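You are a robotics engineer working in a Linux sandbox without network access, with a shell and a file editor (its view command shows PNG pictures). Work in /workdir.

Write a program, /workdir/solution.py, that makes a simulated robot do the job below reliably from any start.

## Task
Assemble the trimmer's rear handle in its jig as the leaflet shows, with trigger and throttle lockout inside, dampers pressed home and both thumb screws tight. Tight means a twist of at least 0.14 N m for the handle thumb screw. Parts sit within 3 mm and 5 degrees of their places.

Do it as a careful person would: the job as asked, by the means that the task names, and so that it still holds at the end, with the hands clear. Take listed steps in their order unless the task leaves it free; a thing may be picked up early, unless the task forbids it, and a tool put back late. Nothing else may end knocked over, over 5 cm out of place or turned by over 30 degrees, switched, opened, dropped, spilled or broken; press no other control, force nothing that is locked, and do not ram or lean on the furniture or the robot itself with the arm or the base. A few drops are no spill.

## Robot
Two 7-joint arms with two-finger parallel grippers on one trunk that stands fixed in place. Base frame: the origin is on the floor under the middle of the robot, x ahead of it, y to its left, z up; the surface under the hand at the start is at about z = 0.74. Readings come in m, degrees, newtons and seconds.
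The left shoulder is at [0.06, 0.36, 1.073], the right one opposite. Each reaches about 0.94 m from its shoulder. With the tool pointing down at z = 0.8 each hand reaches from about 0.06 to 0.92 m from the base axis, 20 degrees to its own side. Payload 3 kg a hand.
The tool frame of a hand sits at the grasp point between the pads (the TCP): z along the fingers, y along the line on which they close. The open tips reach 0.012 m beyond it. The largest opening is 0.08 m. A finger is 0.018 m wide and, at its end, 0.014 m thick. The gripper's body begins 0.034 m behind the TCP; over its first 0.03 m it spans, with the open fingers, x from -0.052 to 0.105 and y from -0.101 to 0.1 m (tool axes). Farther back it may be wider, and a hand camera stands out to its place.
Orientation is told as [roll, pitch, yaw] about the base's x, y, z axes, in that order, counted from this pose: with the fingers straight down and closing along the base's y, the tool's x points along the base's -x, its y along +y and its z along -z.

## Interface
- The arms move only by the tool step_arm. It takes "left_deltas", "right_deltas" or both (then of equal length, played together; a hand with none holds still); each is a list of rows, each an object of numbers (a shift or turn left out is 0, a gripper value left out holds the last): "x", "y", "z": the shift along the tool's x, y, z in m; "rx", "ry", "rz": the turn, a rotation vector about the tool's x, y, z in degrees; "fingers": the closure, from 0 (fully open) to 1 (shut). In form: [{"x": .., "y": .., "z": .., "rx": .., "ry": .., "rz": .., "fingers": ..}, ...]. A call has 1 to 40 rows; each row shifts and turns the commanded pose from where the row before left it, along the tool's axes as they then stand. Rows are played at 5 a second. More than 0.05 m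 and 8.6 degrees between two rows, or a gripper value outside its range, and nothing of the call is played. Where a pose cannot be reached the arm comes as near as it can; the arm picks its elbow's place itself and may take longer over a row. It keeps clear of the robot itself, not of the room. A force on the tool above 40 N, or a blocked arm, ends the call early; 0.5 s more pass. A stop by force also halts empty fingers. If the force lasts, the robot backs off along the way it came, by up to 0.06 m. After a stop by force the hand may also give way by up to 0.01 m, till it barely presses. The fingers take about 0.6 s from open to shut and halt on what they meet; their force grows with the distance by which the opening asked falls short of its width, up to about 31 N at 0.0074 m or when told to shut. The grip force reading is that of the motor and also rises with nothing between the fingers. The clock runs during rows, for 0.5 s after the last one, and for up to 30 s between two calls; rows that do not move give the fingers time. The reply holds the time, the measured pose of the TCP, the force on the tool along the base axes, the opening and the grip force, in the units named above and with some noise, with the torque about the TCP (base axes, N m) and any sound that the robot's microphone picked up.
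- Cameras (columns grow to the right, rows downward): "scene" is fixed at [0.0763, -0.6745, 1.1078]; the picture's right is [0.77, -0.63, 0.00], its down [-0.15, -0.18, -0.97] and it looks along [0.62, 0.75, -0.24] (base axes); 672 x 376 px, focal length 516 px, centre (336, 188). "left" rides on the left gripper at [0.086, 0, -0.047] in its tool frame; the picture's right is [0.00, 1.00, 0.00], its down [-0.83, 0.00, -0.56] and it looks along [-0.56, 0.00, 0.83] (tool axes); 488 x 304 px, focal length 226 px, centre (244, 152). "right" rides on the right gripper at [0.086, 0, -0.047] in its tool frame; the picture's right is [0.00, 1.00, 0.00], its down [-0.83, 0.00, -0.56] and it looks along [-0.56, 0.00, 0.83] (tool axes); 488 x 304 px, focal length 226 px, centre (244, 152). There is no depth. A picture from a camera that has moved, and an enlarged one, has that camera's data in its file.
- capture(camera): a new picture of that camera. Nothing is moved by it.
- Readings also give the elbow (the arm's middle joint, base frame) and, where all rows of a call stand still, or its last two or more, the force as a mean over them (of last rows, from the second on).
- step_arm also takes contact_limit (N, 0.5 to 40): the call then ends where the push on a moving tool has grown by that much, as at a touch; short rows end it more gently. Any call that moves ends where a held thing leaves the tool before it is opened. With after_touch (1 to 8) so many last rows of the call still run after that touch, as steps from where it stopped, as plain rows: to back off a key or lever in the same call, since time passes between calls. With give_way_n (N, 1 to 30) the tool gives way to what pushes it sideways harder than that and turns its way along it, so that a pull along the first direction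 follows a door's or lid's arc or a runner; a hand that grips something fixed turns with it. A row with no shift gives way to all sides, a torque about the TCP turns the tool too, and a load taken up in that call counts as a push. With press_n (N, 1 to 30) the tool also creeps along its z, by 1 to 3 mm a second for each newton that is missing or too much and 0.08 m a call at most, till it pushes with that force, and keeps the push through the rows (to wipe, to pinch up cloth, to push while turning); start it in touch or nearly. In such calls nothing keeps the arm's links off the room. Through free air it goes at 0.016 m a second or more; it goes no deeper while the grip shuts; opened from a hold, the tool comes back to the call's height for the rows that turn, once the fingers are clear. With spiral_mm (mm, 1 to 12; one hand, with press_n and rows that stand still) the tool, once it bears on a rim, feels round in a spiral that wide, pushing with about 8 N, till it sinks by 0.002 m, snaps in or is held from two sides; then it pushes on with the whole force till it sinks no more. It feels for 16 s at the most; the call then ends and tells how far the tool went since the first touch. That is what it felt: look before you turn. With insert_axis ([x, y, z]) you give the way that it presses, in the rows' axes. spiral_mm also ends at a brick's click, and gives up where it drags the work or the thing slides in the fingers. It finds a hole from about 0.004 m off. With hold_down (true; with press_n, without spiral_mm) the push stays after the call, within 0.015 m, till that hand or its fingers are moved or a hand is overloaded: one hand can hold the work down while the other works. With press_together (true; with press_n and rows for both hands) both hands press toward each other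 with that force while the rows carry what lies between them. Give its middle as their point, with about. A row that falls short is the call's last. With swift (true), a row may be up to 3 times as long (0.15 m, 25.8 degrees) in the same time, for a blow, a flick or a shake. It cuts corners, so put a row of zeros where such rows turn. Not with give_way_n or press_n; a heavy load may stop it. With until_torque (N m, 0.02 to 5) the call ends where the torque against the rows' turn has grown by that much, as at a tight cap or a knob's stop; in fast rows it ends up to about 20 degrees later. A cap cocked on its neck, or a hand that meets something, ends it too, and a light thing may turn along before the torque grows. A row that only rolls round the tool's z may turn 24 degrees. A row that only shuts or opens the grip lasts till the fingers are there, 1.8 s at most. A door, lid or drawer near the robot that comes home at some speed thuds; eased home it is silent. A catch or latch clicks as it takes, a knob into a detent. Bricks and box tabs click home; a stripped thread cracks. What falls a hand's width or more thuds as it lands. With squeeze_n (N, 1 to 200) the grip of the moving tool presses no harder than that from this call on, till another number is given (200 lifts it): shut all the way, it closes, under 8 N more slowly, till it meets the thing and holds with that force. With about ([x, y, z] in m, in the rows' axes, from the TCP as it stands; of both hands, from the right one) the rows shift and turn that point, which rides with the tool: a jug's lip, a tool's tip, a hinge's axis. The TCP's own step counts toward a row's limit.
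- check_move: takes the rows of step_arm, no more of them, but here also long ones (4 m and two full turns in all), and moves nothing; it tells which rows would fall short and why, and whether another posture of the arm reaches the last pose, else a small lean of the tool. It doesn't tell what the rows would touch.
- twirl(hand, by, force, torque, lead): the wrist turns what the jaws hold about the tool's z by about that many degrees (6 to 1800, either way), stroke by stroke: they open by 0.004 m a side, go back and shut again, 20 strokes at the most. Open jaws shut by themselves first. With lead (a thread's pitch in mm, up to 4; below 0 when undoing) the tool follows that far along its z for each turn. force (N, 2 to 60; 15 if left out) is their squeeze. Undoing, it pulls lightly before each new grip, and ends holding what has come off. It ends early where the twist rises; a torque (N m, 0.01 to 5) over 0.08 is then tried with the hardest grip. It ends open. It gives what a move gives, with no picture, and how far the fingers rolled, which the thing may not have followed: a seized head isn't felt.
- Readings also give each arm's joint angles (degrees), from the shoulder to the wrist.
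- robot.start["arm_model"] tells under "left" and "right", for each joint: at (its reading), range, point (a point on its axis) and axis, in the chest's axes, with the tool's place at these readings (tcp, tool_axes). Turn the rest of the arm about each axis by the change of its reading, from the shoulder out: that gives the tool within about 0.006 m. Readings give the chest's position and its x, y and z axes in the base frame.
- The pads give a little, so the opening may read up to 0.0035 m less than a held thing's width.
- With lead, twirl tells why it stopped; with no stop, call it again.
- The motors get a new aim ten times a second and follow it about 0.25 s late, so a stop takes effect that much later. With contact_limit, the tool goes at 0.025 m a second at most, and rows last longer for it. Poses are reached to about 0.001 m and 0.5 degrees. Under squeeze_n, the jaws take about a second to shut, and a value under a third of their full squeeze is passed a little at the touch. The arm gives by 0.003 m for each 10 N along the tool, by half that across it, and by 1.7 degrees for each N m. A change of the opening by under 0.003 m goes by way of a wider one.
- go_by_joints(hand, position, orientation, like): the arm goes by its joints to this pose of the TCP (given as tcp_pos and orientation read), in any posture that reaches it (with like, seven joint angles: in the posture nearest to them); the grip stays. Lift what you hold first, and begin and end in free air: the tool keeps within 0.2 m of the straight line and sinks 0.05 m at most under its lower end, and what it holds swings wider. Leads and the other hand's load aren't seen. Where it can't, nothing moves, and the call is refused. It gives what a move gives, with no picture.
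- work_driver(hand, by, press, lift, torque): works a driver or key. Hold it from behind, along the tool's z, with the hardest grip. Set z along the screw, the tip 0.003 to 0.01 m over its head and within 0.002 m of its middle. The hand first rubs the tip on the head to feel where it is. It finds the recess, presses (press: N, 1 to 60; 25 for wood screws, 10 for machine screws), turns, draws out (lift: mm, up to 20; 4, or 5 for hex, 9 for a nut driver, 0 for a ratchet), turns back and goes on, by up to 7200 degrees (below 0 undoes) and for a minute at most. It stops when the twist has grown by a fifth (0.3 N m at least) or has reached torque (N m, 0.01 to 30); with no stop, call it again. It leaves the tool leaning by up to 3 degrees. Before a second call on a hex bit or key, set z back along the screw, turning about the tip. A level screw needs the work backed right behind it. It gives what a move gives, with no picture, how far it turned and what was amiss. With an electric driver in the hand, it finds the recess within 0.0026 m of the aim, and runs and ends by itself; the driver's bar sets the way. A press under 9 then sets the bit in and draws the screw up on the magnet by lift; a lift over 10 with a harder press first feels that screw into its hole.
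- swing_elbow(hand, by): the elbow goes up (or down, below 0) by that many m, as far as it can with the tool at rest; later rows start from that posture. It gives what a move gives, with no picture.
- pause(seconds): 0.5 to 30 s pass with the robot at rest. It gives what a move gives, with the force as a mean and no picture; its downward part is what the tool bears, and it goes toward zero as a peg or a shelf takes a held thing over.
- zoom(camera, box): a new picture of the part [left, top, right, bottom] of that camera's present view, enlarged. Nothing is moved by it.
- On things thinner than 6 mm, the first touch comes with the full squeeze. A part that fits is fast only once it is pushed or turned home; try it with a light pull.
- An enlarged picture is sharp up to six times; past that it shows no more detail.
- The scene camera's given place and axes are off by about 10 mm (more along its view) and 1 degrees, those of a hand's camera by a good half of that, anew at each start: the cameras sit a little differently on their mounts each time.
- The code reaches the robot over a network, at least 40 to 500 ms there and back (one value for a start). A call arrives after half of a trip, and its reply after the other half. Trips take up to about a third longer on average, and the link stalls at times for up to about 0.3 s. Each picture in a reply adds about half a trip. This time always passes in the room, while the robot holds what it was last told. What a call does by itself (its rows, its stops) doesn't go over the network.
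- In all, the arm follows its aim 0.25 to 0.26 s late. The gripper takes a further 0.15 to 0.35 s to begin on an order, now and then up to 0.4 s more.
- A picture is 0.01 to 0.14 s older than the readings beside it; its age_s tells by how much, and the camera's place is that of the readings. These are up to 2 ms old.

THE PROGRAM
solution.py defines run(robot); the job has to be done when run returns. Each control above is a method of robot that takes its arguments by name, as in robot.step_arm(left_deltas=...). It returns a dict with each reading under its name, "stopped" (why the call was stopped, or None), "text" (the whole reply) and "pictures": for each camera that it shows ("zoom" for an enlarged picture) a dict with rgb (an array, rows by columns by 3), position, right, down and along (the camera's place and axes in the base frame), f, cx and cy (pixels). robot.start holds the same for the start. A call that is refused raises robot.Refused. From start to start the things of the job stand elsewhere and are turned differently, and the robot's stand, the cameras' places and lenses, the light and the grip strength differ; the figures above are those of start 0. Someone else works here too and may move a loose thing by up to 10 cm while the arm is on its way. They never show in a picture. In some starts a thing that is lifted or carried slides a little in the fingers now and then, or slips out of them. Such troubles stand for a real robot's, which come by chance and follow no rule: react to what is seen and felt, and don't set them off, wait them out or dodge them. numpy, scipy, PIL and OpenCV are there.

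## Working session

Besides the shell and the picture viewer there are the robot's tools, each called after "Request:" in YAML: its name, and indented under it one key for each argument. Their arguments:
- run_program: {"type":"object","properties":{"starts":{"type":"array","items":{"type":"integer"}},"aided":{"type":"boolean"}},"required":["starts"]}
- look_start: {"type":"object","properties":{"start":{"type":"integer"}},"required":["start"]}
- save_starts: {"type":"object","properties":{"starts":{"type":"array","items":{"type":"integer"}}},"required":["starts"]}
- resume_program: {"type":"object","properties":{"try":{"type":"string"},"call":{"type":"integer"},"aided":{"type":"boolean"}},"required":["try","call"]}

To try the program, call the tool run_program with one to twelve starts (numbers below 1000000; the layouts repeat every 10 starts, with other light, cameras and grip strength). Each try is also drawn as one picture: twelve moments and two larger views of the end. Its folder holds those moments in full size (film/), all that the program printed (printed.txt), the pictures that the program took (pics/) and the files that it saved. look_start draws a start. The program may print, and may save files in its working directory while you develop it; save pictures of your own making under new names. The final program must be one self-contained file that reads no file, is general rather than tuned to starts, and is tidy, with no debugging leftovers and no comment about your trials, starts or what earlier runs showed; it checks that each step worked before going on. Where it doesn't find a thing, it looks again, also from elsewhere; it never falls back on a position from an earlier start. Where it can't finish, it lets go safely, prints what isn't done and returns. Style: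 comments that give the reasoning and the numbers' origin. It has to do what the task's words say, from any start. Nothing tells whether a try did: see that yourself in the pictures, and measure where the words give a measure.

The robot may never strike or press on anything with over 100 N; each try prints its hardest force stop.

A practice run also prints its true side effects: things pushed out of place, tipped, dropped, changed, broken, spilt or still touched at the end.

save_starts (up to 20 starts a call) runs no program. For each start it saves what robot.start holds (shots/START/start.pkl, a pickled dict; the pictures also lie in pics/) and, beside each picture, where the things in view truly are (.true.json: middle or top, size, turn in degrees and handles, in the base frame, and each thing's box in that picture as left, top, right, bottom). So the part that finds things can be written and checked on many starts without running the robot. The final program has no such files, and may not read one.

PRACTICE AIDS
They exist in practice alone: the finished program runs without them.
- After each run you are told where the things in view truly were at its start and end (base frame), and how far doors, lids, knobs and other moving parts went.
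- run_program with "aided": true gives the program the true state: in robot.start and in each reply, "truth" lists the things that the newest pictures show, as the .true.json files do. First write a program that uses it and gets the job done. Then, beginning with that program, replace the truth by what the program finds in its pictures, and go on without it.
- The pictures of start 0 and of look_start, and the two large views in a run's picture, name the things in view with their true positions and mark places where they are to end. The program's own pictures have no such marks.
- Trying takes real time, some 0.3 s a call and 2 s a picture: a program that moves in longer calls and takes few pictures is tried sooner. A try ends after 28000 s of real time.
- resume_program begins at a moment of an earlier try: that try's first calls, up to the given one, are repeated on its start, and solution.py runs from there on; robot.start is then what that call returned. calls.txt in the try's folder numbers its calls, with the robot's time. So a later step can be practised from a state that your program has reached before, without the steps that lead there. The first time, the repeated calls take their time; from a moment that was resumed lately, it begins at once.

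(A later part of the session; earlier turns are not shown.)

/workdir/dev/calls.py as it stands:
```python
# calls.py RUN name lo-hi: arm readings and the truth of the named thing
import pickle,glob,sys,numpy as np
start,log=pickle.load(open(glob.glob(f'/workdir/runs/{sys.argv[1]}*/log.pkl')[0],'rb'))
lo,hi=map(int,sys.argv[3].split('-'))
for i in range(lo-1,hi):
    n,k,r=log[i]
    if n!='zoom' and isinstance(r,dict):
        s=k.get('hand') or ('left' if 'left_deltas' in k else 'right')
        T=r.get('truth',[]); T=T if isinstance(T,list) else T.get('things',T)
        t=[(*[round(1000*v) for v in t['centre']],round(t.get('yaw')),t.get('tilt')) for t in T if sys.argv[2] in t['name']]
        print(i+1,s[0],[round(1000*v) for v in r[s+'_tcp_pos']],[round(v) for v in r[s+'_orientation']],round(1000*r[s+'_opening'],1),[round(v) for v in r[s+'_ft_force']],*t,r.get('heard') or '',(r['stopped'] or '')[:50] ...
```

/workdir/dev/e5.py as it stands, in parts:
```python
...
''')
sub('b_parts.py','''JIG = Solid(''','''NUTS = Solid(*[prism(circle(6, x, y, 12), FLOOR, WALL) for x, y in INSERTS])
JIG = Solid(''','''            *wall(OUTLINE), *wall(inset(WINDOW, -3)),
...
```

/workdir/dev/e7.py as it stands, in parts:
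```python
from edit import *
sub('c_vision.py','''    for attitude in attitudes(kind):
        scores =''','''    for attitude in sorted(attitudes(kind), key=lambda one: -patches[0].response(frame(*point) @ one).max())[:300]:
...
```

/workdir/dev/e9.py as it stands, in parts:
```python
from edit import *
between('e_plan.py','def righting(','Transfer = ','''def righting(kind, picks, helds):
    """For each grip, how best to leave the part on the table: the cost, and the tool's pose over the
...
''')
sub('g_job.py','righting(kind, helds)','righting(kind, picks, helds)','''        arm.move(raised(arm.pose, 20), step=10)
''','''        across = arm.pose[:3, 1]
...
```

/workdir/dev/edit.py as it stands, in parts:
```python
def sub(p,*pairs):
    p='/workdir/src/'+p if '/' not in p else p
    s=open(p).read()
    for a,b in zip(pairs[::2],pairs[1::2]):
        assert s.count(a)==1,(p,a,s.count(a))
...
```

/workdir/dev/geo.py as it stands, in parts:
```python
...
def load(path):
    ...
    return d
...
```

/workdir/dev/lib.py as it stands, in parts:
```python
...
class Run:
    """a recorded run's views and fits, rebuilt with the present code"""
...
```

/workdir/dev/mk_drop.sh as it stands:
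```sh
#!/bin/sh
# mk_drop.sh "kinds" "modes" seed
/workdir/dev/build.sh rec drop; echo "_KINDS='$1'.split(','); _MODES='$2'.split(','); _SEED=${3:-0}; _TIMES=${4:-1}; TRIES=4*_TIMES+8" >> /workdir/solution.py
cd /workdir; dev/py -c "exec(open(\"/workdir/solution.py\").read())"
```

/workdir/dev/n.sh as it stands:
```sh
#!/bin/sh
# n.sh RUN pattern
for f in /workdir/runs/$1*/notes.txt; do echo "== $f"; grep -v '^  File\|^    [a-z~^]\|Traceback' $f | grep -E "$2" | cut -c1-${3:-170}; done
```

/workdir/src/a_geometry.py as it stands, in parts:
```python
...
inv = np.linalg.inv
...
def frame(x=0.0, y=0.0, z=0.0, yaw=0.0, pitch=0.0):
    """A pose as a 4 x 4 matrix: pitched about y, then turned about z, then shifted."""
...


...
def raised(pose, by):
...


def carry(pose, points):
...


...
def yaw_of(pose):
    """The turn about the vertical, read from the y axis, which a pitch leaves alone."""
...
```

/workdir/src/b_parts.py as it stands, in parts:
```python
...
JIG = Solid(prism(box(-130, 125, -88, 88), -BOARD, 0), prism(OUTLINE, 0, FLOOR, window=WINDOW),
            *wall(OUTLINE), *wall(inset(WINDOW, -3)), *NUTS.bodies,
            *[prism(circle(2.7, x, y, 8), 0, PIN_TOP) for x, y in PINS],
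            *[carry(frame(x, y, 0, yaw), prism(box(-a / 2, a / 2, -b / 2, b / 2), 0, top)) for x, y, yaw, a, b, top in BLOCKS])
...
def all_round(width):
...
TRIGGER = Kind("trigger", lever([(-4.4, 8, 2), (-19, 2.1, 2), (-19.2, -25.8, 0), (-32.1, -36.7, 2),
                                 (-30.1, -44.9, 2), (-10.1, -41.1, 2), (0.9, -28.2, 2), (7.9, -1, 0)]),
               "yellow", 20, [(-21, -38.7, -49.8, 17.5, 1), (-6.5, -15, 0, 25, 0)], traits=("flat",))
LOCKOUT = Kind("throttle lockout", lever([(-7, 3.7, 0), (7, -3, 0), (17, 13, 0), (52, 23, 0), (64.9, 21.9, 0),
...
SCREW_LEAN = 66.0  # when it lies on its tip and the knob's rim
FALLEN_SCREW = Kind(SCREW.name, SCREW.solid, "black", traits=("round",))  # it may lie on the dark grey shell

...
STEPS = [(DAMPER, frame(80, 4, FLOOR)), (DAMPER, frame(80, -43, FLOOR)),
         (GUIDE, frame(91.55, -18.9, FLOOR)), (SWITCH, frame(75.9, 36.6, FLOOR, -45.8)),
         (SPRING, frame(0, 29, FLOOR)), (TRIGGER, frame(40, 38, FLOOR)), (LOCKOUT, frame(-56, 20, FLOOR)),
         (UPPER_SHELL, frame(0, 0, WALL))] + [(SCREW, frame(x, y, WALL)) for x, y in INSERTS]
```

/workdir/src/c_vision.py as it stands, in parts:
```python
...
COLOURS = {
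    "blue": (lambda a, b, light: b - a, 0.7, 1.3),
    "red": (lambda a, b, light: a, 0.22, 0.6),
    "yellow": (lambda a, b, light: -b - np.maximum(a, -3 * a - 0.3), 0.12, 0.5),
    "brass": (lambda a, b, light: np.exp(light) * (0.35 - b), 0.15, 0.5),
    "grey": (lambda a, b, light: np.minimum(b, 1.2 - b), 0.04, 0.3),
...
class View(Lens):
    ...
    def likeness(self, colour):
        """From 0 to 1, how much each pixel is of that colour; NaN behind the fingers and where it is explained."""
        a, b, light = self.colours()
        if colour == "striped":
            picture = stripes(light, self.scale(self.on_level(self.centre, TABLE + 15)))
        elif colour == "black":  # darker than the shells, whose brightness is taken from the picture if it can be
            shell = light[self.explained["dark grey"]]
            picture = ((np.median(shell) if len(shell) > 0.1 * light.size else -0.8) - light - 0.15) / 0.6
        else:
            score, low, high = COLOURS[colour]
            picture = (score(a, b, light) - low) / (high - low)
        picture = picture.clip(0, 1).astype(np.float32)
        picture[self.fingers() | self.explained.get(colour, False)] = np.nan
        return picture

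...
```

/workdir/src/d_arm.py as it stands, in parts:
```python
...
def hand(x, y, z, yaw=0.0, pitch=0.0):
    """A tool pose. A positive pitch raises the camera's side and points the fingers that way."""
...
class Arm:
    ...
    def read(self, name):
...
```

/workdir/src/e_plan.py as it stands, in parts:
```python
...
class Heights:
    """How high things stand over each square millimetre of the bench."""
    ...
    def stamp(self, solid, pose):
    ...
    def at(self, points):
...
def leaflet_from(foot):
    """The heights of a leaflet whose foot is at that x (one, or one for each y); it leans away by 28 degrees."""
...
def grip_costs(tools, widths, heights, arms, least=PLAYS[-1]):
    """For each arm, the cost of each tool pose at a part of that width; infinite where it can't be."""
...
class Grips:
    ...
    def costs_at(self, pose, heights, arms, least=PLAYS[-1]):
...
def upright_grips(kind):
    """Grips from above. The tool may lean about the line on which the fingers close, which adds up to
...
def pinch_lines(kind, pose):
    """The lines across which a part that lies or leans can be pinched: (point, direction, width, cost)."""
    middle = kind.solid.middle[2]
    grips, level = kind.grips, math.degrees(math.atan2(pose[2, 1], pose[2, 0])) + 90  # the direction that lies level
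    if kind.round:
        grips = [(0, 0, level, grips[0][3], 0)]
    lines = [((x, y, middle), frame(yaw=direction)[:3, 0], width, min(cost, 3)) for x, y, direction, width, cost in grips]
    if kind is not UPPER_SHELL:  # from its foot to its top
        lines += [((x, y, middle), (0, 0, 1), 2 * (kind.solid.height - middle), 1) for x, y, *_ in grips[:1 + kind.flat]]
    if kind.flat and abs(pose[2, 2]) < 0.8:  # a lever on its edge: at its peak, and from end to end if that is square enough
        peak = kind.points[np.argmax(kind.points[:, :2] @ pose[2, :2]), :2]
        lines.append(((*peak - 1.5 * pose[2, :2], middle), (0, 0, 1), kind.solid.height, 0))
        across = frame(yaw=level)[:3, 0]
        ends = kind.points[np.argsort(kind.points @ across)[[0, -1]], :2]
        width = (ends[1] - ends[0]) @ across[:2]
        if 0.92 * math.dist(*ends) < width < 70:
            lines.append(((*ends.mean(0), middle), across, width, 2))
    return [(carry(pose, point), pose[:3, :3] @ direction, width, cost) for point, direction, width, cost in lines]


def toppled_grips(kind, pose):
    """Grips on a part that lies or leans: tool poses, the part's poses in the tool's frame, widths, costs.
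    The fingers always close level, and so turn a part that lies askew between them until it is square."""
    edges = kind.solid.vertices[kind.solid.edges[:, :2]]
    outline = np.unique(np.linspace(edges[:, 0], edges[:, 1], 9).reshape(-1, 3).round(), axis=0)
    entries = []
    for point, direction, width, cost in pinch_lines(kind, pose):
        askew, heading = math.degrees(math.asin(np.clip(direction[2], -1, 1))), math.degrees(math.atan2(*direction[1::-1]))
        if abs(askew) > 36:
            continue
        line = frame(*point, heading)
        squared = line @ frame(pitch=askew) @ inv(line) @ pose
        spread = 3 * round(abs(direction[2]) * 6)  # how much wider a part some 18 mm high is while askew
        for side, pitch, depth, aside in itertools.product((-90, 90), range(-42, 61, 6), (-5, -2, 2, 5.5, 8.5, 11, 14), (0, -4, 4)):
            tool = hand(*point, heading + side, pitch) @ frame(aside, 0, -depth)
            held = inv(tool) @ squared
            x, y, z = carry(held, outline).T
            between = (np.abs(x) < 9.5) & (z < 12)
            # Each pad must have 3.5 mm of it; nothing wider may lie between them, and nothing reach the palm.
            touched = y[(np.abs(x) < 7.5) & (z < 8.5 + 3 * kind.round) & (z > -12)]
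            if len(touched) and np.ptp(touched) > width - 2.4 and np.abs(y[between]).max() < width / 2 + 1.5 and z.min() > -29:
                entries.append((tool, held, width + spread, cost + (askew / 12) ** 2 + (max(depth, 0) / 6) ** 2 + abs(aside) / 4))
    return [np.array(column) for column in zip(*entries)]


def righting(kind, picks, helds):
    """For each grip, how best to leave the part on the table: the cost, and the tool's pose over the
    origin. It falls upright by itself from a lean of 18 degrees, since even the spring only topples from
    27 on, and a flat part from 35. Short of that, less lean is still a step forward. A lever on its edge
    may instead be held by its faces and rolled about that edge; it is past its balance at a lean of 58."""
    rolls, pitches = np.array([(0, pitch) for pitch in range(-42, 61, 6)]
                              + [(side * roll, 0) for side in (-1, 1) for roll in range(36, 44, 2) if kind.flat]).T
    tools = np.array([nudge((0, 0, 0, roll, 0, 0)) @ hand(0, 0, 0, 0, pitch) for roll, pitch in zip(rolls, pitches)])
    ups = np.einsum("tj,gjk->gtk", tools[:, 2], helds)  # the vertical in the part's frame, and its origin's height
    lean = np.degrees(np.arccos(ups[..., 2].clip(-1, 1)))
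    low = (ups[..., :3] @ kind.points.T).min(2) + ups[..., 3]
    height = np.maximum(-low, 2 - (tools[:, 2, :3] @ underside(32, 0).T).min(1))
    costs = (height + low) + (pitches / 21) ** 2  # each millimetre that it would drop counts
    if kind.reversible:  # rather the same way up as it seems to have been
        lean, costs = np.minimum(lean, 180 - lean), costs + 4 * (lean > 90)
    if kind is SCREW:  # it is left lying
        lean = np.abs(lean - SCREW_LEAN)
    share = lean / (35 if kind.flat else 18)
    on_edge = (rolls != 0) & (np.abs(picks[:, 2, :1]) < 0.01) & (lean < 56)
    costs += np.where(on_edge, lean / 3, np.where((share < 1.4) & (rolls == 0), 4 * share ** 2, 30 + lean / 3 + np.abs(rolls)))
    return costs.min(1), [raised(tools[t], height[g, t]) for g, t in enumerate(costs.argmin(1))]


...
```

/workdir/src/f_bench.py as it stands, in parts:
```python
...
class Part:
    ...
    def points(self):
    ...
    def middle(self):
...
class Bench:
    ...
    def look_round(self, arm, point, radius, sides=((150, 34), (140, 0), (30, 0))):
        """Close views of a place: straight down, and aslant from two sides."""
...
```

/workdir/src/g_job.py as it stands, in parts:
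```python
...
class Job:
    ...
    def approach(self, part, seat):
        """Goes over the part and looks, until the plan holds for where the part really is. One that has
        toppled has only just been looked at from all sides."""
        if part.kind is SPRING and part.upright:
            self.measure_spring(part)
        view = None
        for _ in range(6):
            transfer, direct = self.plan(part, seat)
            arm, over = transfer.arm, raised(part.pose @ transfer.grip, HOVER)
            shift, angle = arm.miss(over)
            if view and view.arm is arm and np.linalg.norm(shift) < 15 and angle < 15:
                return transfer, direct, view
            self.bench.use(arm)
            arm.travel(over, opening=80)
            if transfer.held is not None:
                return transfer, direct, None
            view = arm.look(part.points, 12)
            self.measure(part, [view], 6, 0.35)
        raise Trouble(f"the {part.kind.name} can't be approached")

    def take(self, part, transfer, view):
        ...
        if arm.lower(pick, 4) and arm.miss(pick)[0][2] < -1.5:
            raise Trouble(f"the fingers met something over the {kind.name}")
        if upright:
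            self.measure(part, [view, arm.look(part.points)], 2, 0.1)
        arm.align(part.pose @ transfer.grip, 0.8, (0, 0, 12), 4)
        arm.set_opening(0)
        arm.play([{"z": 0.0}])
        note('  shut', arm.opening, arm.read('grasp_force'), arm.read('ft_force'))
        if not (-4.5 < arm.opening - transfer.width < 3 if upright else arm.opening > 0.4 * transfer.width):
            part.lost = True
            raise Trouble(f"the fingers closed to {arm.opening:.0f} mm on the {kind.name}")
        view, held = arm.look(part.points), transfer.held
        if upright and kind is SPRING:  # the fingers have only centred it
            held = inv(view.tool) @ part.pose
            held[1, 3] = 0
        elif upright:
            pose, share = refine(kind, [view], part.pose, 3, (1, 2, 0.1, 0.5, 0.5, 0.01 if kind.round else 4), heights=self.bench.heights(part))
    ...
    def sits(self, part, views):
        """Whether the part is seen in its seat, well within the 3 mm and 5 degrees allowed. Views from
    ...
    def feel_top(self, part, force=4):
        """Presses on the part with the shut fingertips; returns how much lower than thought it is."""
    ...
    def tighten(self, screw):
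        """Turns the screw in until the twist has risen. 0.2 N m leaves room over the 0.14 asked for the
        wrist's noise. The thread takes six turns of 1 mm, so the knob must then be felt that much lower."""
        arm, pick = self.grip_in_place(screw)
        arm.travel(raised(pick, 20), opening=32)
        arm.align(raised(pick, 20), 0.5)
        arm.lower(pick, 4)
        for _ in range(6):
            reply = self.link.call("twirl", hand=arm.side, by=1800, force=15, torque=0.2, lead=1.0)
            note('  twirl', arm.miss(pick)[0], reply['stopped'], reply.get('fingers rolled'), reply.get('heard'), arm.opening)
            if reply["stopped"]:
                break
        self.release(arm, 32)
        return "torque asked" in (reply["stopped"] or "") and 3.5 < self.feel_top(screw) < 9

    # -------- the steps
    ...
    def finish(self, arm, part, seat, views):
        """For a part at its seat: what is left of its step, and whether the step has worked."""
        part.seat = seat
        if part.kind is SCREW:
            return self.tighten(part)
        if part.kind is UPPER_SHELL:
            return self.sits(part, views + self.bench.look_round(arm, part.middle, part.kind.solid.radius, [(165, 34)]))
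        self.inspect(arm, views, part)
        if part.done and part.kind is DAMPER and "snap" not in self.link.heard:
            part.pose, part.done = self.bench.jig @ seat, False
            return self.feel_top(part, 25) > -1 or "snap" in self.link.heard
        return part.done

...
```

View /workdir/pics/a.png

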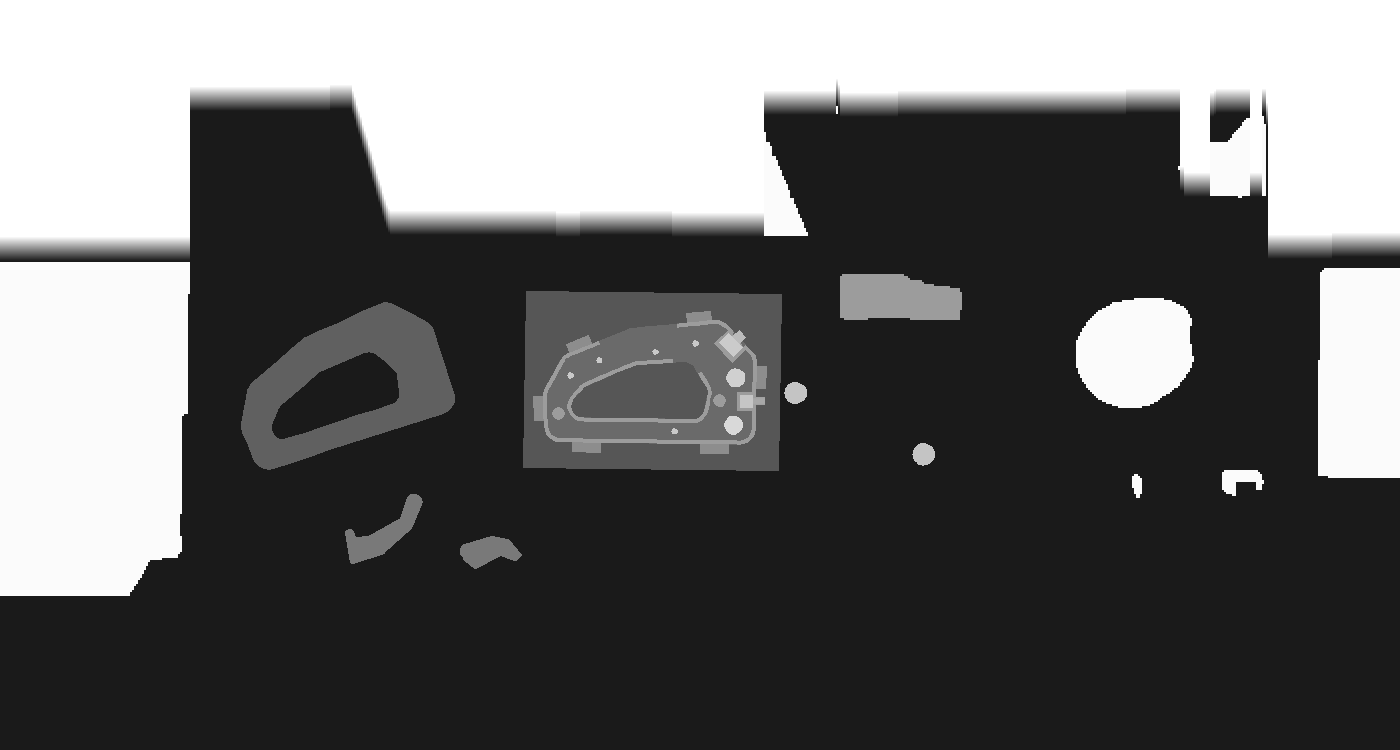

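```bash
cd /workdir/dev; cat > t39.py <<'E'
exec(open("lib.py").read())
import json
for s in range(10):
    T={}
    for f in glob.glob(f'/workdir/shots/{s}/pics/*.true.json')+glob.glob(f'/workdir/shots/{s}/*.true.json'):
        d=json.load(open(f)); d=d if isinstance(d,list) else d.get('things',d)
        for t in d: T[(t['name'],tuple(t['centre']))]=t
    jig=[t for t in T.values() if 'lower' in t['name']][0]['centre']
    out=[]
    for (n,c),t in T.items():
        if any(w in n for w in ('upper','trigger','lockout','return','switch','guide','damper','thumb')):
            c=1000*np.array(c); d=min(np.hypot(c[0]-60,c[1]-y) for y in (360,-360))
            out.append((round(d),n.split()[-1],round(c[0]),round(c[1]),round(np.hypot(c[0],c[1]))))
    print(s,jig[:2],sorted(out)[-3:])
E
./py t39.py
```

```text
0 [0.769, 0.001] [(797, 'switch', 830, -155, 844), (841, 'screw', 899, -304, 949), (862, 'screw', 893, -139, 904)]
1 [0.769, 0.001] [(773, 'screw', 805, -152, 819), (855, 'guide', 884, -131, 894), (884, 'shell', 943, 315, 994)]
2 [0.819, -0.199] [(746, 'trigger', 727, 25, 727), (875, 'shell', 886, 70, 889), (882, 'screw', 939, -282, 980)]Traceback (most recent call last):
  File "/workdir/dev/t39.py", line 8, in <module>
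    jig=[t for t in T.values() if 'lower' in t['name']][0]['centre']
        ~~~~~~~~~~~~~~~~~~~~~~~~~~~~~~~~~~~~~~~~~~~~~~~^^^
IndexError: list index out of range
```

```bash
cd /workdir/dev; sed -i "s/    jig=\[t for.*/    jig=([t['centre'] for t in T.values() if 'lower' in t['name']]+[(0,0)])[0]/" t39.py; ./py t39.py; sed -n 1,60p /workdir/dev/edit.py
```

```text
0 [0.769, 0.001] [(797, 'switch', 830, -155, 844), (841, 'screw', 899, -304, 949), (862, 'screw', 893, -139, 904)]
1 [0.769, 0.001] [(773, 'screw', 805, -152, 819), (855, 'guide', 884, -131, 894), (884, 'shell', 943, 315, 994)]
2 [0.819, -0.199] [(746, 'trigger', 727, 25, 727), (875, 'shell', 886, 70, 889), (882, 'screw', 939, -282, 980)]
3 (0, 0) [(718, 'screw', 778, -356, 856), (767, 'shell', 785, 109, 793), (854, 'spring', 884, -136, 894)]
4 [0.769, -0.049] [(743, 'screw', 799, -434, 909), (768, 'lever', 796, 141, 808), (783, 'shell', 839, 283, 885)]
5 (0, 0) [(750, 'damper', 791, -194, 814), (858, 'damper', 915, -289, 960), (876, 'spring', 884, 62, 886)]
6 [0.769, -0.149] [(713, 'spring', 773, -385, 864), (734, 'screw', 792, -306, 849), (833, 'shell', 873, 179, 891)]
7 [0.769, -0.199] [(735, 'lever', 734, 67, 737), (736, 'screw', 796, -370, 878), (865, 'shell', 888, 109, 895)]
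8 [0.769, -0.099] [(752, 'switch', 807, -447, 923), (838, 'shell', 886, 216, 912), (873, 'spring', 888, 84, 892)]
9 [0.769, -0.099] [(643, 'screw', 703, -352, 786), (680, 'spring', 687, 97, 694), (787, 'shell', 823, 169, 840)]
def sub(p,*pairs):
    p='/workdir/src/'+p if '/' not in p else p
    s=open(p).read()
    for a,b in zip(pairs[::2],pairs[1::2]):
        assert s.count(a)==1,(p,a,s.count(a))
        s=s.replace(a,b)
    open(p,'w').write(s)
def between(p,a,b,new):
    p='/workdir/src/'+p
    s=open(p).read(); assert s.count(a)==1,(a,s.count(a)); i=s.index(a); j=s.index(b,i) if b else len(s)
    open(p,'w').write(s[:i]+new+s[j:])
```

```bash
cd /workdir/dev; cat > e10.py <<'E'
from edit import *
sub('e_plan.py','''        grips = [(0, 0, level, grips[0][3], 0)]
''','''        grips = all_round(grips[0][3]) if abs(pose[2, 2]) > 0.99 else [(0, 0, level, grips[0][3], 0)]
''')
sub('c_vision.py','''        elif colour == "black":  # darker than the shells, whose brightness is taken from the picture if it can be
            shell = light[self.explained["dark grey"]]
            picture = ((np.median(shell) if len(shell) > 0.1 * light.size else -0.8) - light - 0.15) / 0.6
        else:
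            score, low, high = COLOURS[colour]
            picture = (score(a, b, light) - low) / (high - low)
''','''        else:
            score, low, high = COLOURS["dark grey" if colour == "knob" else colour]
            picture = (score(a, b, light) - low) / (high - low)
        if colour == "knob" and self.explained["dark grey"].any():  # on a shell it shows only by its darker sides
            shell = self.explained["dark grey"]
            picture[shell] = (np.median(light[shell]) - light[shell] - 0.15) / 0.5
''')
sub('b_parts.py','SCREW.solid, "black"','SCREW.solid, "knob"')
sub('g_job.py','''            if transfer.held is not None:
                return transfer, direct, None
''','''            if not part.upright:
                return transfer, direct, None
''')
E
./py e10.py; cat > t40.py <<'E'
exec(open("lib.py").read())
r=Run('023_start15'); b=r.job.bench; arms=r.job.arms
rng=np.random.default_rng(0)
stats=collections.Counter()
for trial in range(int(sys.argv[1])):
    jx,jy=[(769,1),(769,1),(819,-199),(769,-49),(769,-99),(769,-149),(769,-199)][rng.integers(7)]
    jig=frame(jx,jy,752,-90)@frame(5.5,0)
    k=rng.integers(1,9); kind=STEPS[k][0]
    ys=np.arange(1400)-750; foot=np.where(abs(ys-jy-60)<215,jx+146,1100).astype(np.float32)
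    H=Heights(leaflet_from(foot)).stamp(JIG,jig)
    for kk,seat in STEPS[:k]: H.stamp(kk.solid,jig@seat)
    while True:
        x,y,yaw=rng.uniform((800,-450,0),(950,380,360))
        d=min(np.hypot(x-60,y-s) for s in (360,-360))
        pose=frame(x,y,740,yaw)@frame(*-kind.solid.middle[:2]); P=carry(pose,kind.points)
        if 845<d<886 and max(H.at(P+(u,v,0)).max() for u in(-17,0,17) for v in (-17,0,17))<741: break
    g=upright_grips(kind); c=g.costs_at(pose,H,arms).min(); how='up'
    if not np.isfinite(c):
        picks,helds,widths,costs=toppled_grips(kind,pose); C=grip_costs(picks,widths,H,arms)+costs; c=C.min(); how='top' if np.isfinite(c) else 'NONE'
        print(kind.name,round(x),round(y),round(yaw),'d',round(d),'jig',jx,jy,how,round(c,1))
    stats[kind.name,how]+=1
print(sorted(stats.items()))
E
time ./py t40.py 250
```

```text
throttle lockout 922 308 218 d 864 jig 769 -149 NONE inf
throttle lockout 939 353 5 d 879 jig 769 1 NONE inf
trigger 939 -324 212 d 879 jig 769 -99 NONE inf
throttle lockout 907 251 244 d 854 jig 769 -149 NONE inf
stop switch 934 -309 54 d 876 jig 769 1 top 18.3
trigger 928 -340 186 d 868 jig 769 1 NONE inf
trigger 916 -437 203 d 859 jig 769 1 NONE inf
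throttle lockout 915 -248 9 d 862 jig 769 1 top 7.4Traceback (most recent call last):
  File "/workdir/dev/t40.py", line 19, in <module>
    picks,helds,widths,costs=toppled_grips(kind,pose); C=grip_costs(picks,widths,H,arms)+costs; c=C.min(); how='top' if np.isfinite(c) else 'NONE'
    ^^^^^^^^^^^^^^^^^^^^^^^^
ValueError: not enough values to unpack (expected 4, got 0)

real	0m6.321s
user	0m6.097s
sys	0m0.452s
```

```bash
cd /workdir/dev; sed -i 's/        picks,helds,widths,costs=toppled_grips(kind,pose); /        if kind is UPPER_SHELL: print("shell",round(x),round(y),round(yaw),round(d)); stats["shell none"]+=1; continue\n        picks,helds,widths,costs=toppled_grips(kind,pose); /; s/print(sorted(stats.items()))/print(sorted(stats.items(),key=str))/; s/k=rng.integers(1,9)/k=rng.choice([1,2,3,4,7,8])/' t40.py; time ./py t40.py 400
```

```text
return spring 885 -48 324 d 882 jig 769 -99 top 10.3
cable guide 934 -309 54 d 876 jig 769 1 NONE inf
stop switch 911 264 321 d 856 jig 769 -49 top 9.7
return spring 884 46 309 d 882 jig 769 1 top 10.2
stop switch 907 307 339 d 849 jig 769 1 top 7.3
shell 914 259 48 860
cable guide 933 282 198 d 876 jig 769 -99 top 12.2
shell 915 -433 85 859
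cable guide 940 -399 196 d 881 jig 769 -199 NONE inf
cable guide 919 -324 122 d 860 jig 769 -49 top 10.1
stop switch 917 136 133 d 886 jig 769 -199 NONE inf
stop switch 920 -232 50 d 869 jig 769 1 NONE inf
stop switch 905 -360 18 d 845 jig 769 1 top 7.1
return spring 883 -82 20 d 869 jig 769 1 top 9.0
cable guide 883 63 292 d 875 jig 769 -199 NONE inf
cable guide 851 19 47 d 862 jig 819 -199 top 9.2
cable guide 930 254 208 d 877 jig 769 -149 top 14.4
stop switch 917 -209 152 d 870 jig 769 1 NONE inf
cable guide 932 325 231 d 873 jig 769 1 NONE inf
stop switch 916 -333 30 d 857 jig 769 1 top 9.2
cable guide 932 -427 315 d 874 jig 769 -199 NONE inf
cable guide 939 -259 29 d 885 jig 769 1 top 13.6
stop switch 926 -294 116 d 869 jig 769 1 top 11.9
cable guide 928 349 41 d 868 jig 769 1 NONE inf
stop switch 879 95 233 d 861 jig 769 -149 top 5.3
cable guide 877 16 209 d 886 jig 819 -199 NONE inf
stop switch 939 261 46 d 885 jig 769 -99 NONE inf
cable guide 946 376 51 d 886 jig 769 -149 NONE inf
shell 922 -415 31 864
stop switch 926 -393 115 d 866 jig 819 -199 top 12.0
stop switch 934 -447 15 d 879 jig 769 1 top 16.1
shell 905 -447 68 849
cable guide 941 -274 224 d 885 jig 769 1 NONE inf
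return spring 941 -288 8 d 884 jig 769 -49 top 10.5
stop switch 940 -297 313 d 882 jig 769 -49 NONE inf
cable guide 868 -28 224 d 873 jig 769 -199 NONE inf
stop switch 921 -221 233 d 873 jig 769 1 NONE inf
shell 909 -364 87 849
shell 945 380 44 886
stop switch 917 168 318 d 879 jig 769 -199 NONE inf
cable guide 909 -383 31 d 849 jig 769 -49 top 4.6
stop switch 933 -371 226 d 873 jig 819 -199 NONE inf
stop switch 882 -156 219 d 847 jig 769 1 top 7.4
shell 934 273 49 879
stop switch 918 -365 301 d 858 jig 769 1 top 6.0
return spring 939 -423 326 d 881 jig 769 -199 top 9.8
shell 944 -390 84 885
stop switch 925 -416 127 d 866 jig 769 1 NONE inf
stop switch 945 378 94 d 885 jig 819 -199 top 13.1
cable guide 890 -91 70 d 873 jig 769 -199 top 20.3
stop switch 909 370 247 d 849 jig 769 1 top 4.3
cable guide 937 262 133 d 882 jig 769 -149 NONE inf
shell 934 369 43 874
stop switch 898 159 52 d 862 jig 769 -149 top 7.8
shell 942 -387 118 882
cable guide 939 -316 23 d 880 jig 769 1 top 12.0
return spring 886 50 254 d 882 jig 769 1 top 11.6
stop switch 930 316 323 d 872 jig 769 -199 top 16.8
cable guide 891 -91 269 d 873 jig 769 -49 top 14.8
stop switch 924 329 54 d 865 jig 769 -199 top 13.0
cable guide 927 295 136 d 869 jig 819 -199 NONE inf
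stop switch 925 -271 221 d 870 jig 769 -49 top 16.3
stop switch 934 221 32 d 885 jig 819 -199 NONE inf
cable guide 912 293 332 d 854 jig 769 -99 top 4.5
shell 942 -347 15 882
stop switch 884 41 112 d 884 jig 769 -199 NONE inf
cable guide 905 212 320 d 858 jig 769 -99 top 5.6
stop switch 927 -239 328 d 876 jig 769 1 NONE inf
shell 937 -433 43 880
shell 942 -424 150 884
shell 906 357 78 846
stop switch 913 335 55 d 853 jig 769 -49 top 6.9
cable guide 916 -433 127 d 859 jig 769 1 top 14.2
stop switch 941 -449 308 d 885 jig 769 -149 NONE inf
stop switch 908 365 334 d 848 jig 769 1 top 7.6
stop switch 914 272 124 d 858 jig 769 -99 NONE inf
cable guide 924 282 53 d 867 jig 769 -99 top 15.1
stop switch 935 368 233 d 875 jig 769 -99 NONE inf
stop switch 935 318 66 d 876 jig 769 -99 top 13.5
[('shell none', 14), (('cable guide', 'NONE'), 12), (('cable guide', 'top'), 13), (('cable guide', 'up'), 37), (('damper', 'up'), 65), (('return spring', 'top'), 6), (('return spring', 'up'), 52), (('stop switch', 'NONE'), 15), (('stop switch', 'top'), 19), (('stop switch', 'up'), 42), (('thumb screw', 'up'), 59), (('upper shell', 'up'), 66)]
real	0m40.045s
user	0m38.708s
sys	0m1.528s
```

```bash
cd /workdir/dev; cat > e11.py <<'E'
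from edit import *
between('e_plan.py','def toppled_grips','def righting','''def toppled_grips(kind, pose):
    """Grips on a part that lies or leans, or that stands where no upright grip reaches it: tool poses, the
    part's poses in the tool's frame, widths, costs. The fingers always close level, and turn a part that
    is askew between them until it is square."""
    edges = kind.solid.vertices[kind.solid.edges[:, :2]]
    outline = np.unique(np.linspace(edges[:, 0], edges[:, 1], 9).reshape(-1, 3).round(), axis=0)
    twists = range(-30, 31, 10) if abs(pose[2, 2]) > 0.99 and not kind.round else [0]
    entries = []
    for point, direction, width, cost in pinch_lines(kind, pose):
        askew, heading = math.degrees(math.asin(np.clip(direction[2], -1, 1))), math.degrees(math.atan2(*direction[1::-1]))
        if abs(askew) > 36:
            continue
        line = frame(*point, heading)
        squared = line @ frame(pitch=askew) @ inv(line) @ pose
        for side, pitch, depth, aside in itertools.product((-90, 90), range(-42, 61, 6), (-5, -2, 2, 5.5, 8.5, 11, 14), (0, -4, 4)):
            tool = hand(0, 0, 0, side, pitch) @ frame(aside, 0, -depth)
            held = inv(line @ tool) @ squared
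            x, y, z = carry(held, outline).T
            between = (np.abs(x) < 9.5) & (z < 12) & (np.abs(y) < width / 2 + 20)
            touched = y[between & (np.abs(x) < 7.5) & (z < 8.5 + 3 * kind.round) & (z > -12)]
            # Each pad must have 3.5 mm of it; nothing wider may lie between them, and nothing reach the palm.
            if (len(touched) and np.ptp(touched) > width - 2.4 and np.abs(y[between]).max() < width / 2 + 1.5
                    and (z > np.where(np.abs(x) < 24, -29, -39))[(x > -54) & (x < 100)].all()):
                for twist in twists:
                    spread = 3 * round(abs(direction[2]) * 6) + 0.4 * abs(twist)  # it is so much wider while askew
                    entries.append((line @ frame(yaw=twist) @ tool, held, width + spread, cost + (askew / 12) ** 2
                                    + (twist / 10) ** 2 + (max(depth, 0) / 6) ** 2 + abs(aside) / 4))
    return [np.array(column) for column in zip(*entries)]


''')
sub('g_job.py',"else arm.opening > 0.4 * transfer.width)","else arm.opening > 5)")
E
./py e11.py; sed -i '/if kind is UPPER_SHELL: print/d; s/k=rng.choice(\[1,2,3,4,7,8\])/k=rng.choice([2,3,5,6,7,7])/; s/        print(kind.name,round(x)/        if how=="NONE" or c>25: print(kind.name,round(x)/' t40.py; time ./py t40.py 200
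```

```text
trigger 939 -324 212 d 879 jig 769 1 NONE inf
trigger 944 -314 32 d 885 jig 769 -99 NONE inf
trigger 866 36 145 d 868 jig 819 -199 NONE inf
trigger 906 -229 198 d 856 jig 769 1 NONE inf
trigger 939 261 46 d 885 jig 769 -99 NONE inf
trigger 920 -274 199 d 864 jig 769 1 NONE inf
throttle lockout 929 262 230 d 874 jig 769 -99 NONE inf
trigger 909 334 187 d 850 jig 769 1 NONE inf
[(('cable guide', 'top'), 9), (('cable guide', 'up'), 32), (('stop switch', 'top'), 12), (('stop switch', 'up'), 17), (('throttle lockout', 'NONE'), 1), (('throttle lockout', 'top'), 13), (('throttle lockout', 'up'), 15), (('trigger', 'NONE'), 7), (('trigger', 'top'), 13), (('trigger', 'up'), 17), (('upper shell', 'top'), 12), (('upper shell', 'up'), 52)]
real	0m52.870s
user	0m52.177s
sys	0m0.900s
```

```bash
cd /workdir/dev; ./n.sh 023 "sits upper|shell \[|SLID|hold" 200 | awk '$1>380 || /==/' | head -50; ./py calls.py 023_start12 "upper" 393-423 | cut -c1-150 | awk 'NR<8 || NR>19'; ./py calls.py 023_start12 "thumb" 414-428 | cut -c1-150
```

```text
== /workdir/runs/023_start10/notes.txt
396   hold [0 0] 0.78 0.78 fit [-2.04 0.3 0.94 -0.03 3.64 -0.2] 0.55 20.60
403   hold [0 0] 0.76 0.76 fit [-1.92 0.26 0.88 -0.14 3.67 -0.17] 0.54 20.60
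== /workdir/runs/023_start12/notes.txt
394   hold [1.96 -1.18] 0.38 0.64 fit [-0.28 -0.06 3.41 0.76 1.17 0.21] 0.78 23.70
394   SLID
397   hold [0 0] 0.87 0.87 fit [0.01 0.04 0.43 0.23 0.3 -0.04] 0.72 23.70
404   sits upper shell [0.38 0.25 0.17] -0.03 time 705.60
417   hold [0 0] 0.78 0.78 fit [0.03 0.06 -0.29 0.05 0.45 -0] 0.33 20.80
420   hold [0 0] 0.78 0.78 fit [-0.18 0.23 -0.25 0.09 0.22 0.02] 0.33 20.80
== /workdir/runs/023_start14/notes.txt
382 upper shell [(0.63, 703, 155, 177)]
392   shell [769.07 -53.35 752.4 0 0 -89.87] 0.85 change [0.13 0.31 -0 0 0 -0.06]
409   hold [0 0] 0.91 0.91 fit [0.01 -0.06 -0.11 -0.07 -0.14 0.09] 0.69 23.40
411   hold [0 0] 0.92 0.92 fit [-0.05 -0.04 -0.07 -0.08 -0.1 0.02] 0.63 23.40
421   sits upper shell [0.09 0.22 -0.21] 0.05 time 717.10
435   hold [0 0] 0.71 0.71 fit [-0 -0 -0.02 -0.12 -0.87 0.03] 0.99 20.60
438   hold [0 0] 0.67 0.67 fit [0.01 0 -0.01 -0 -0.53 -0.01] 1.00 20.60
469   hold [0 0] 0.71 0.71 fit [-0.03 -0.05 0.01 0.17 0.19 -0.03] 1.00 21.00
472   hold [0 0] 0.68 0.68 fit [-0 -0.02 -0.02 0.09 0.26 0.01] 0.28 21.00
== /workdir/runs/023_start15/notes.txt
393 r [771, -204, 809] [0, 0, 90] 23.7 [0, 1, -2] (820, -198, 799, -90, 1)  
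395 r [770, -204, 797] [1, -1, 90] 23.7 [0, 0, -1] (820, -199, 787, -90, 2)  
396 r [770, -204, 797] [1, -1, 90] 23.7 [0, 0, 0] (820, -198, 787, -90, 2)  
398 r [770, -204, 784] [0, -1, 90] 23.7 [1, -2, 1] (820, -198, 774, -90, 1)  
399 r [770, -204, 782] [1, -1, 90] 31.7 [2, 0, 1] (820, -198, 773, -90, 0)  
400 r [770, -204, 802] [1, -1, 90] 31.7 [0, 0, -1] (820, -198, 773, -90, 0)  
401 r [771, -203, 842] [1, -1, 90] 79.9 [0, 1, 0] (820, -198, 773, -90, 0)  
418 r [799, -261, 823] [0, 36, 105] 20.8 [0, 0, -1] (820, -198, 773, -90, 0)  
419 r [798, -260, 824] [0, 36, 104] 20.8 [0, 0, 0] (820, -198, 773, -90, 0)  
421 r [798, -261, 805] [0, 36, 105] 20.8 [0, 0, -2] (819, -198, 773, -90, 0)  
422 r [798, -261, 805] [0, 36, 105] 29.7 [0, 0, 0] (819, -198, 773, -90, 0)  
423 r [797, -260, 825] [0, 36, 105] 29.7 [0, 0, 1] (819, -198, 773, -90, 0)  
415 r [931, -280, 804] [0, 36, 164] 20.8 [0, 0, 0] (695, -137, 757, 35, 0) (939, -282, 781, 43, 0)  
416 r [799, -261, 839] [0, 36, 105] 20.8 [0, 0, 0] (695, -137, 757, 35, 0) (801, -269, 815, -17, 0)  
418 r [799, -261, 823] [0, 36, 105] 20.8 [0, 0, -1] (695, -137, 757, 35, 0) (801, -268, 800, -17, 0)  
419 r [798, -260, 824] [0, 36, 104] 20.8 [0, 0, 0] (695, -137, 757, 35, 0) (800, -268, 800, -17, 0)  
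421 r [798, -261, 805] [0, 36, 105] 20.8 [0, 0, -2] (695, -137, 757, 35, 0) (800, -268, 782, -17, 0)  
422 r [798, -261, 805] [0, 36, 105] 29.7 [0, 0, 0] (695, -137, 757, 35, 0) (800, -268, 782, -17, 0)  
423 r [797, -260, 825] [0, 36, 105] 29.7 [0, 0, 1] (695, -137, 757, 35, 0) (800, -268, 782, -17, 0)  
424 r [797, -261, 866] [0, 36, 105] 80.0 [0, 0, 0] (695, -137, 757, 35, 0) (800, -268, 782, -17, 0)  
426 r [802, -268, 822] [0, 0, 30] 31.9 [0, -1, 0] (695, -137, 757, 35, 0) (800, -268, 782, -17, 0)  
427 r [801, -268, 824] [0, 0, 30] 31.9 [1, 0, 0] (695, -137, 757, 35, 0) (800, -268, 782, -17, 0)  
428 r [801, -268, 803] [0, 0, 30] 31.9 [0, 1, 0] (695, -137, 757, 35, 0) (800, -268, 782, -17, 0)  
```

```bash
cd /workdir/dev; cat > e12.py <<'E'
from edit import *
sub('b_parts.py','''[(-21, -38.7, -49.8, 17.5, 1), (-6.5, -15, 0, 25, 0)], traits''','''[(-21, -38.7, -49.8, 17.5, 1), (-6.5, -15, 0, 25, 0), (-12.7, -18.8, 56, 61.3, 12)],
               traits''')
sub('g_job.py','''        return "torque asked" in (reply["stopped"] or "") and 3.5 < self.feel_top(screw) < 9
''','''        if "torque asked" not in (reply["stopped"] or "") or not 3.5 < self.feel_top(screw) < 9:
            return False
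        screw.pose = raised(screw.pose, -6)
        return True
''','''            return self.sits(part, views + self.bench.look_round(arm, part.middle, part.kind.solid.radius, [(165, 34)]))
''','''            sits = self.sits(part, views + self.bench.look_round(arm, part.middle, part.kind.solid.radius, [(165, 34)]))
            if sits:  # it may have drawn the lower shell along
                self.bench.jig = frame(*part.pose[:2, 3], self.bench.jig[2, 3], yaw_of(part.pose))
            return sits
''')
E
./py e12.py; ./py - <<'E'
exec(open("lib.py").read())
P=TRIGGER.points[:,:2]; d=frame(yaw=56)[:2,0]; s=P@d; print(np.ptp(s),P[s.argmin()],P[s.argmax()],(P[s.argmin()]+P[s.argmax()])/2)
g=upright_grips(TRIGGER); print(len(g.costs),(g.widths>50).sum())
E
./mk_drop.sh "upper shell-,thumb screw" "way,way,seat" 1 3
```

```text
61.24723082719655 [-29.68955015 -44.26231328] [4.41678335 6.61018342] [-12.6363834  -18.82606493]
116 40
2018 solution.py
```

Request:
run_program:
  starts: [16]
  aided: true

```text
start 16: the program ran to its end; ended at 3231 s after 1383 calls; force stops 0; side effects: none; picture: runs/024_start16/film.png
truly, at the start (base frame, m): upper handle shell middle [0.873, 0.179, 0.747], turned -89.0 degrees; throttle trigger middle [0.67, 0.058, 0.749], turned 178.0 degrees; throttle lockout lever middle [0.669, 0.195, 0.749], turned 164.0 degrees; return spring middle [0.772, -0.385, 0.749], turned -124.0 degrees; stop switch middle [0.585, -0.512, 0.749], turned 105.0 degrees; throttle cable guide middle [0.609, -0.079, 0.749], turned -29.0 degrees; vibration damper middle [0.711, -0.4, 0.749], turned 109.0 degrees; vibration damper middle [0.627, -0.266, 0.749], turned 169.0 degrees; handle thumb screw middle [0.792, -0.307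, 0.757], turned -16.0 degrees; handle thumb screw middle [0.639, -0.191, 0.757], turned -108.0 degrees; lower handle shell middle [0.769, -0.149, 0.763], turned -90.0 degrees; line eyelet middle [0.665, -0.56, 0.75], turned -90.0 degrees
truly, at the end (base frame, m): upper handle shell middle [0.768, -0.15, 0.773], turned -91.0 degrees; throttle trigger middle [0.67, 0.058, 0.749], turned 178.0 degrees; throttle lockout lever middle [0.669, 0.195, 0.749], turned 164.0 degrees; return spring middle [0.772, -0.385, 0.749], turned -124.0 degrees; stop switch middle [0.585, -0.512, 0.749], turned 105.0 degrees; throttle cable guide middle [0.609, -0.079, 0.749], turned -29.0 degrees; vibration damper middle [0.741, -0.215, 0.788], turned 75.0 degrees; handle thumb screw middle [0.753, -0.125, 0.763], turned 29.0 degrees; handle thumb screw middle [0.639, -0.191, 0.757], turned -108.0 degrees; line eyelet middle [0.665, -0.635, 0.75], turned -84.0 degrees; line eyelet middle [0.665, -0.56, 0.75], turned -90.0 degrees; feed spring middle [0.67, -0.74, 0.747], turned -90.0 degrees; line head housing middle [0.795, -0.63, 0.761], turned -80.0 degrees; cracked pulley middle [0.795, 0.545, 0.756], turned -90.0 degrees; scrap tray middle [0.81, 0.71, 0.754], turned -90.0 degrees; friction plate middle [0.905, 0.545, 0.747], turned -90.0 degrees
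Trying again: the fingers met something over the upper shell.
Trying again: the upper shell isn't where it was.
Trying again: the part has slipped out of the fingers.
Trying again: the thumb screw isn't where it was.
Trying again: the thumb screw doesn't go in.
Trying again: the thumb screw isn't where it was.
Stopped: the thumb screw is nowhere to be seen. Not done: thumb screw, thumb screw.
calls 1383 cpu 235.1
```

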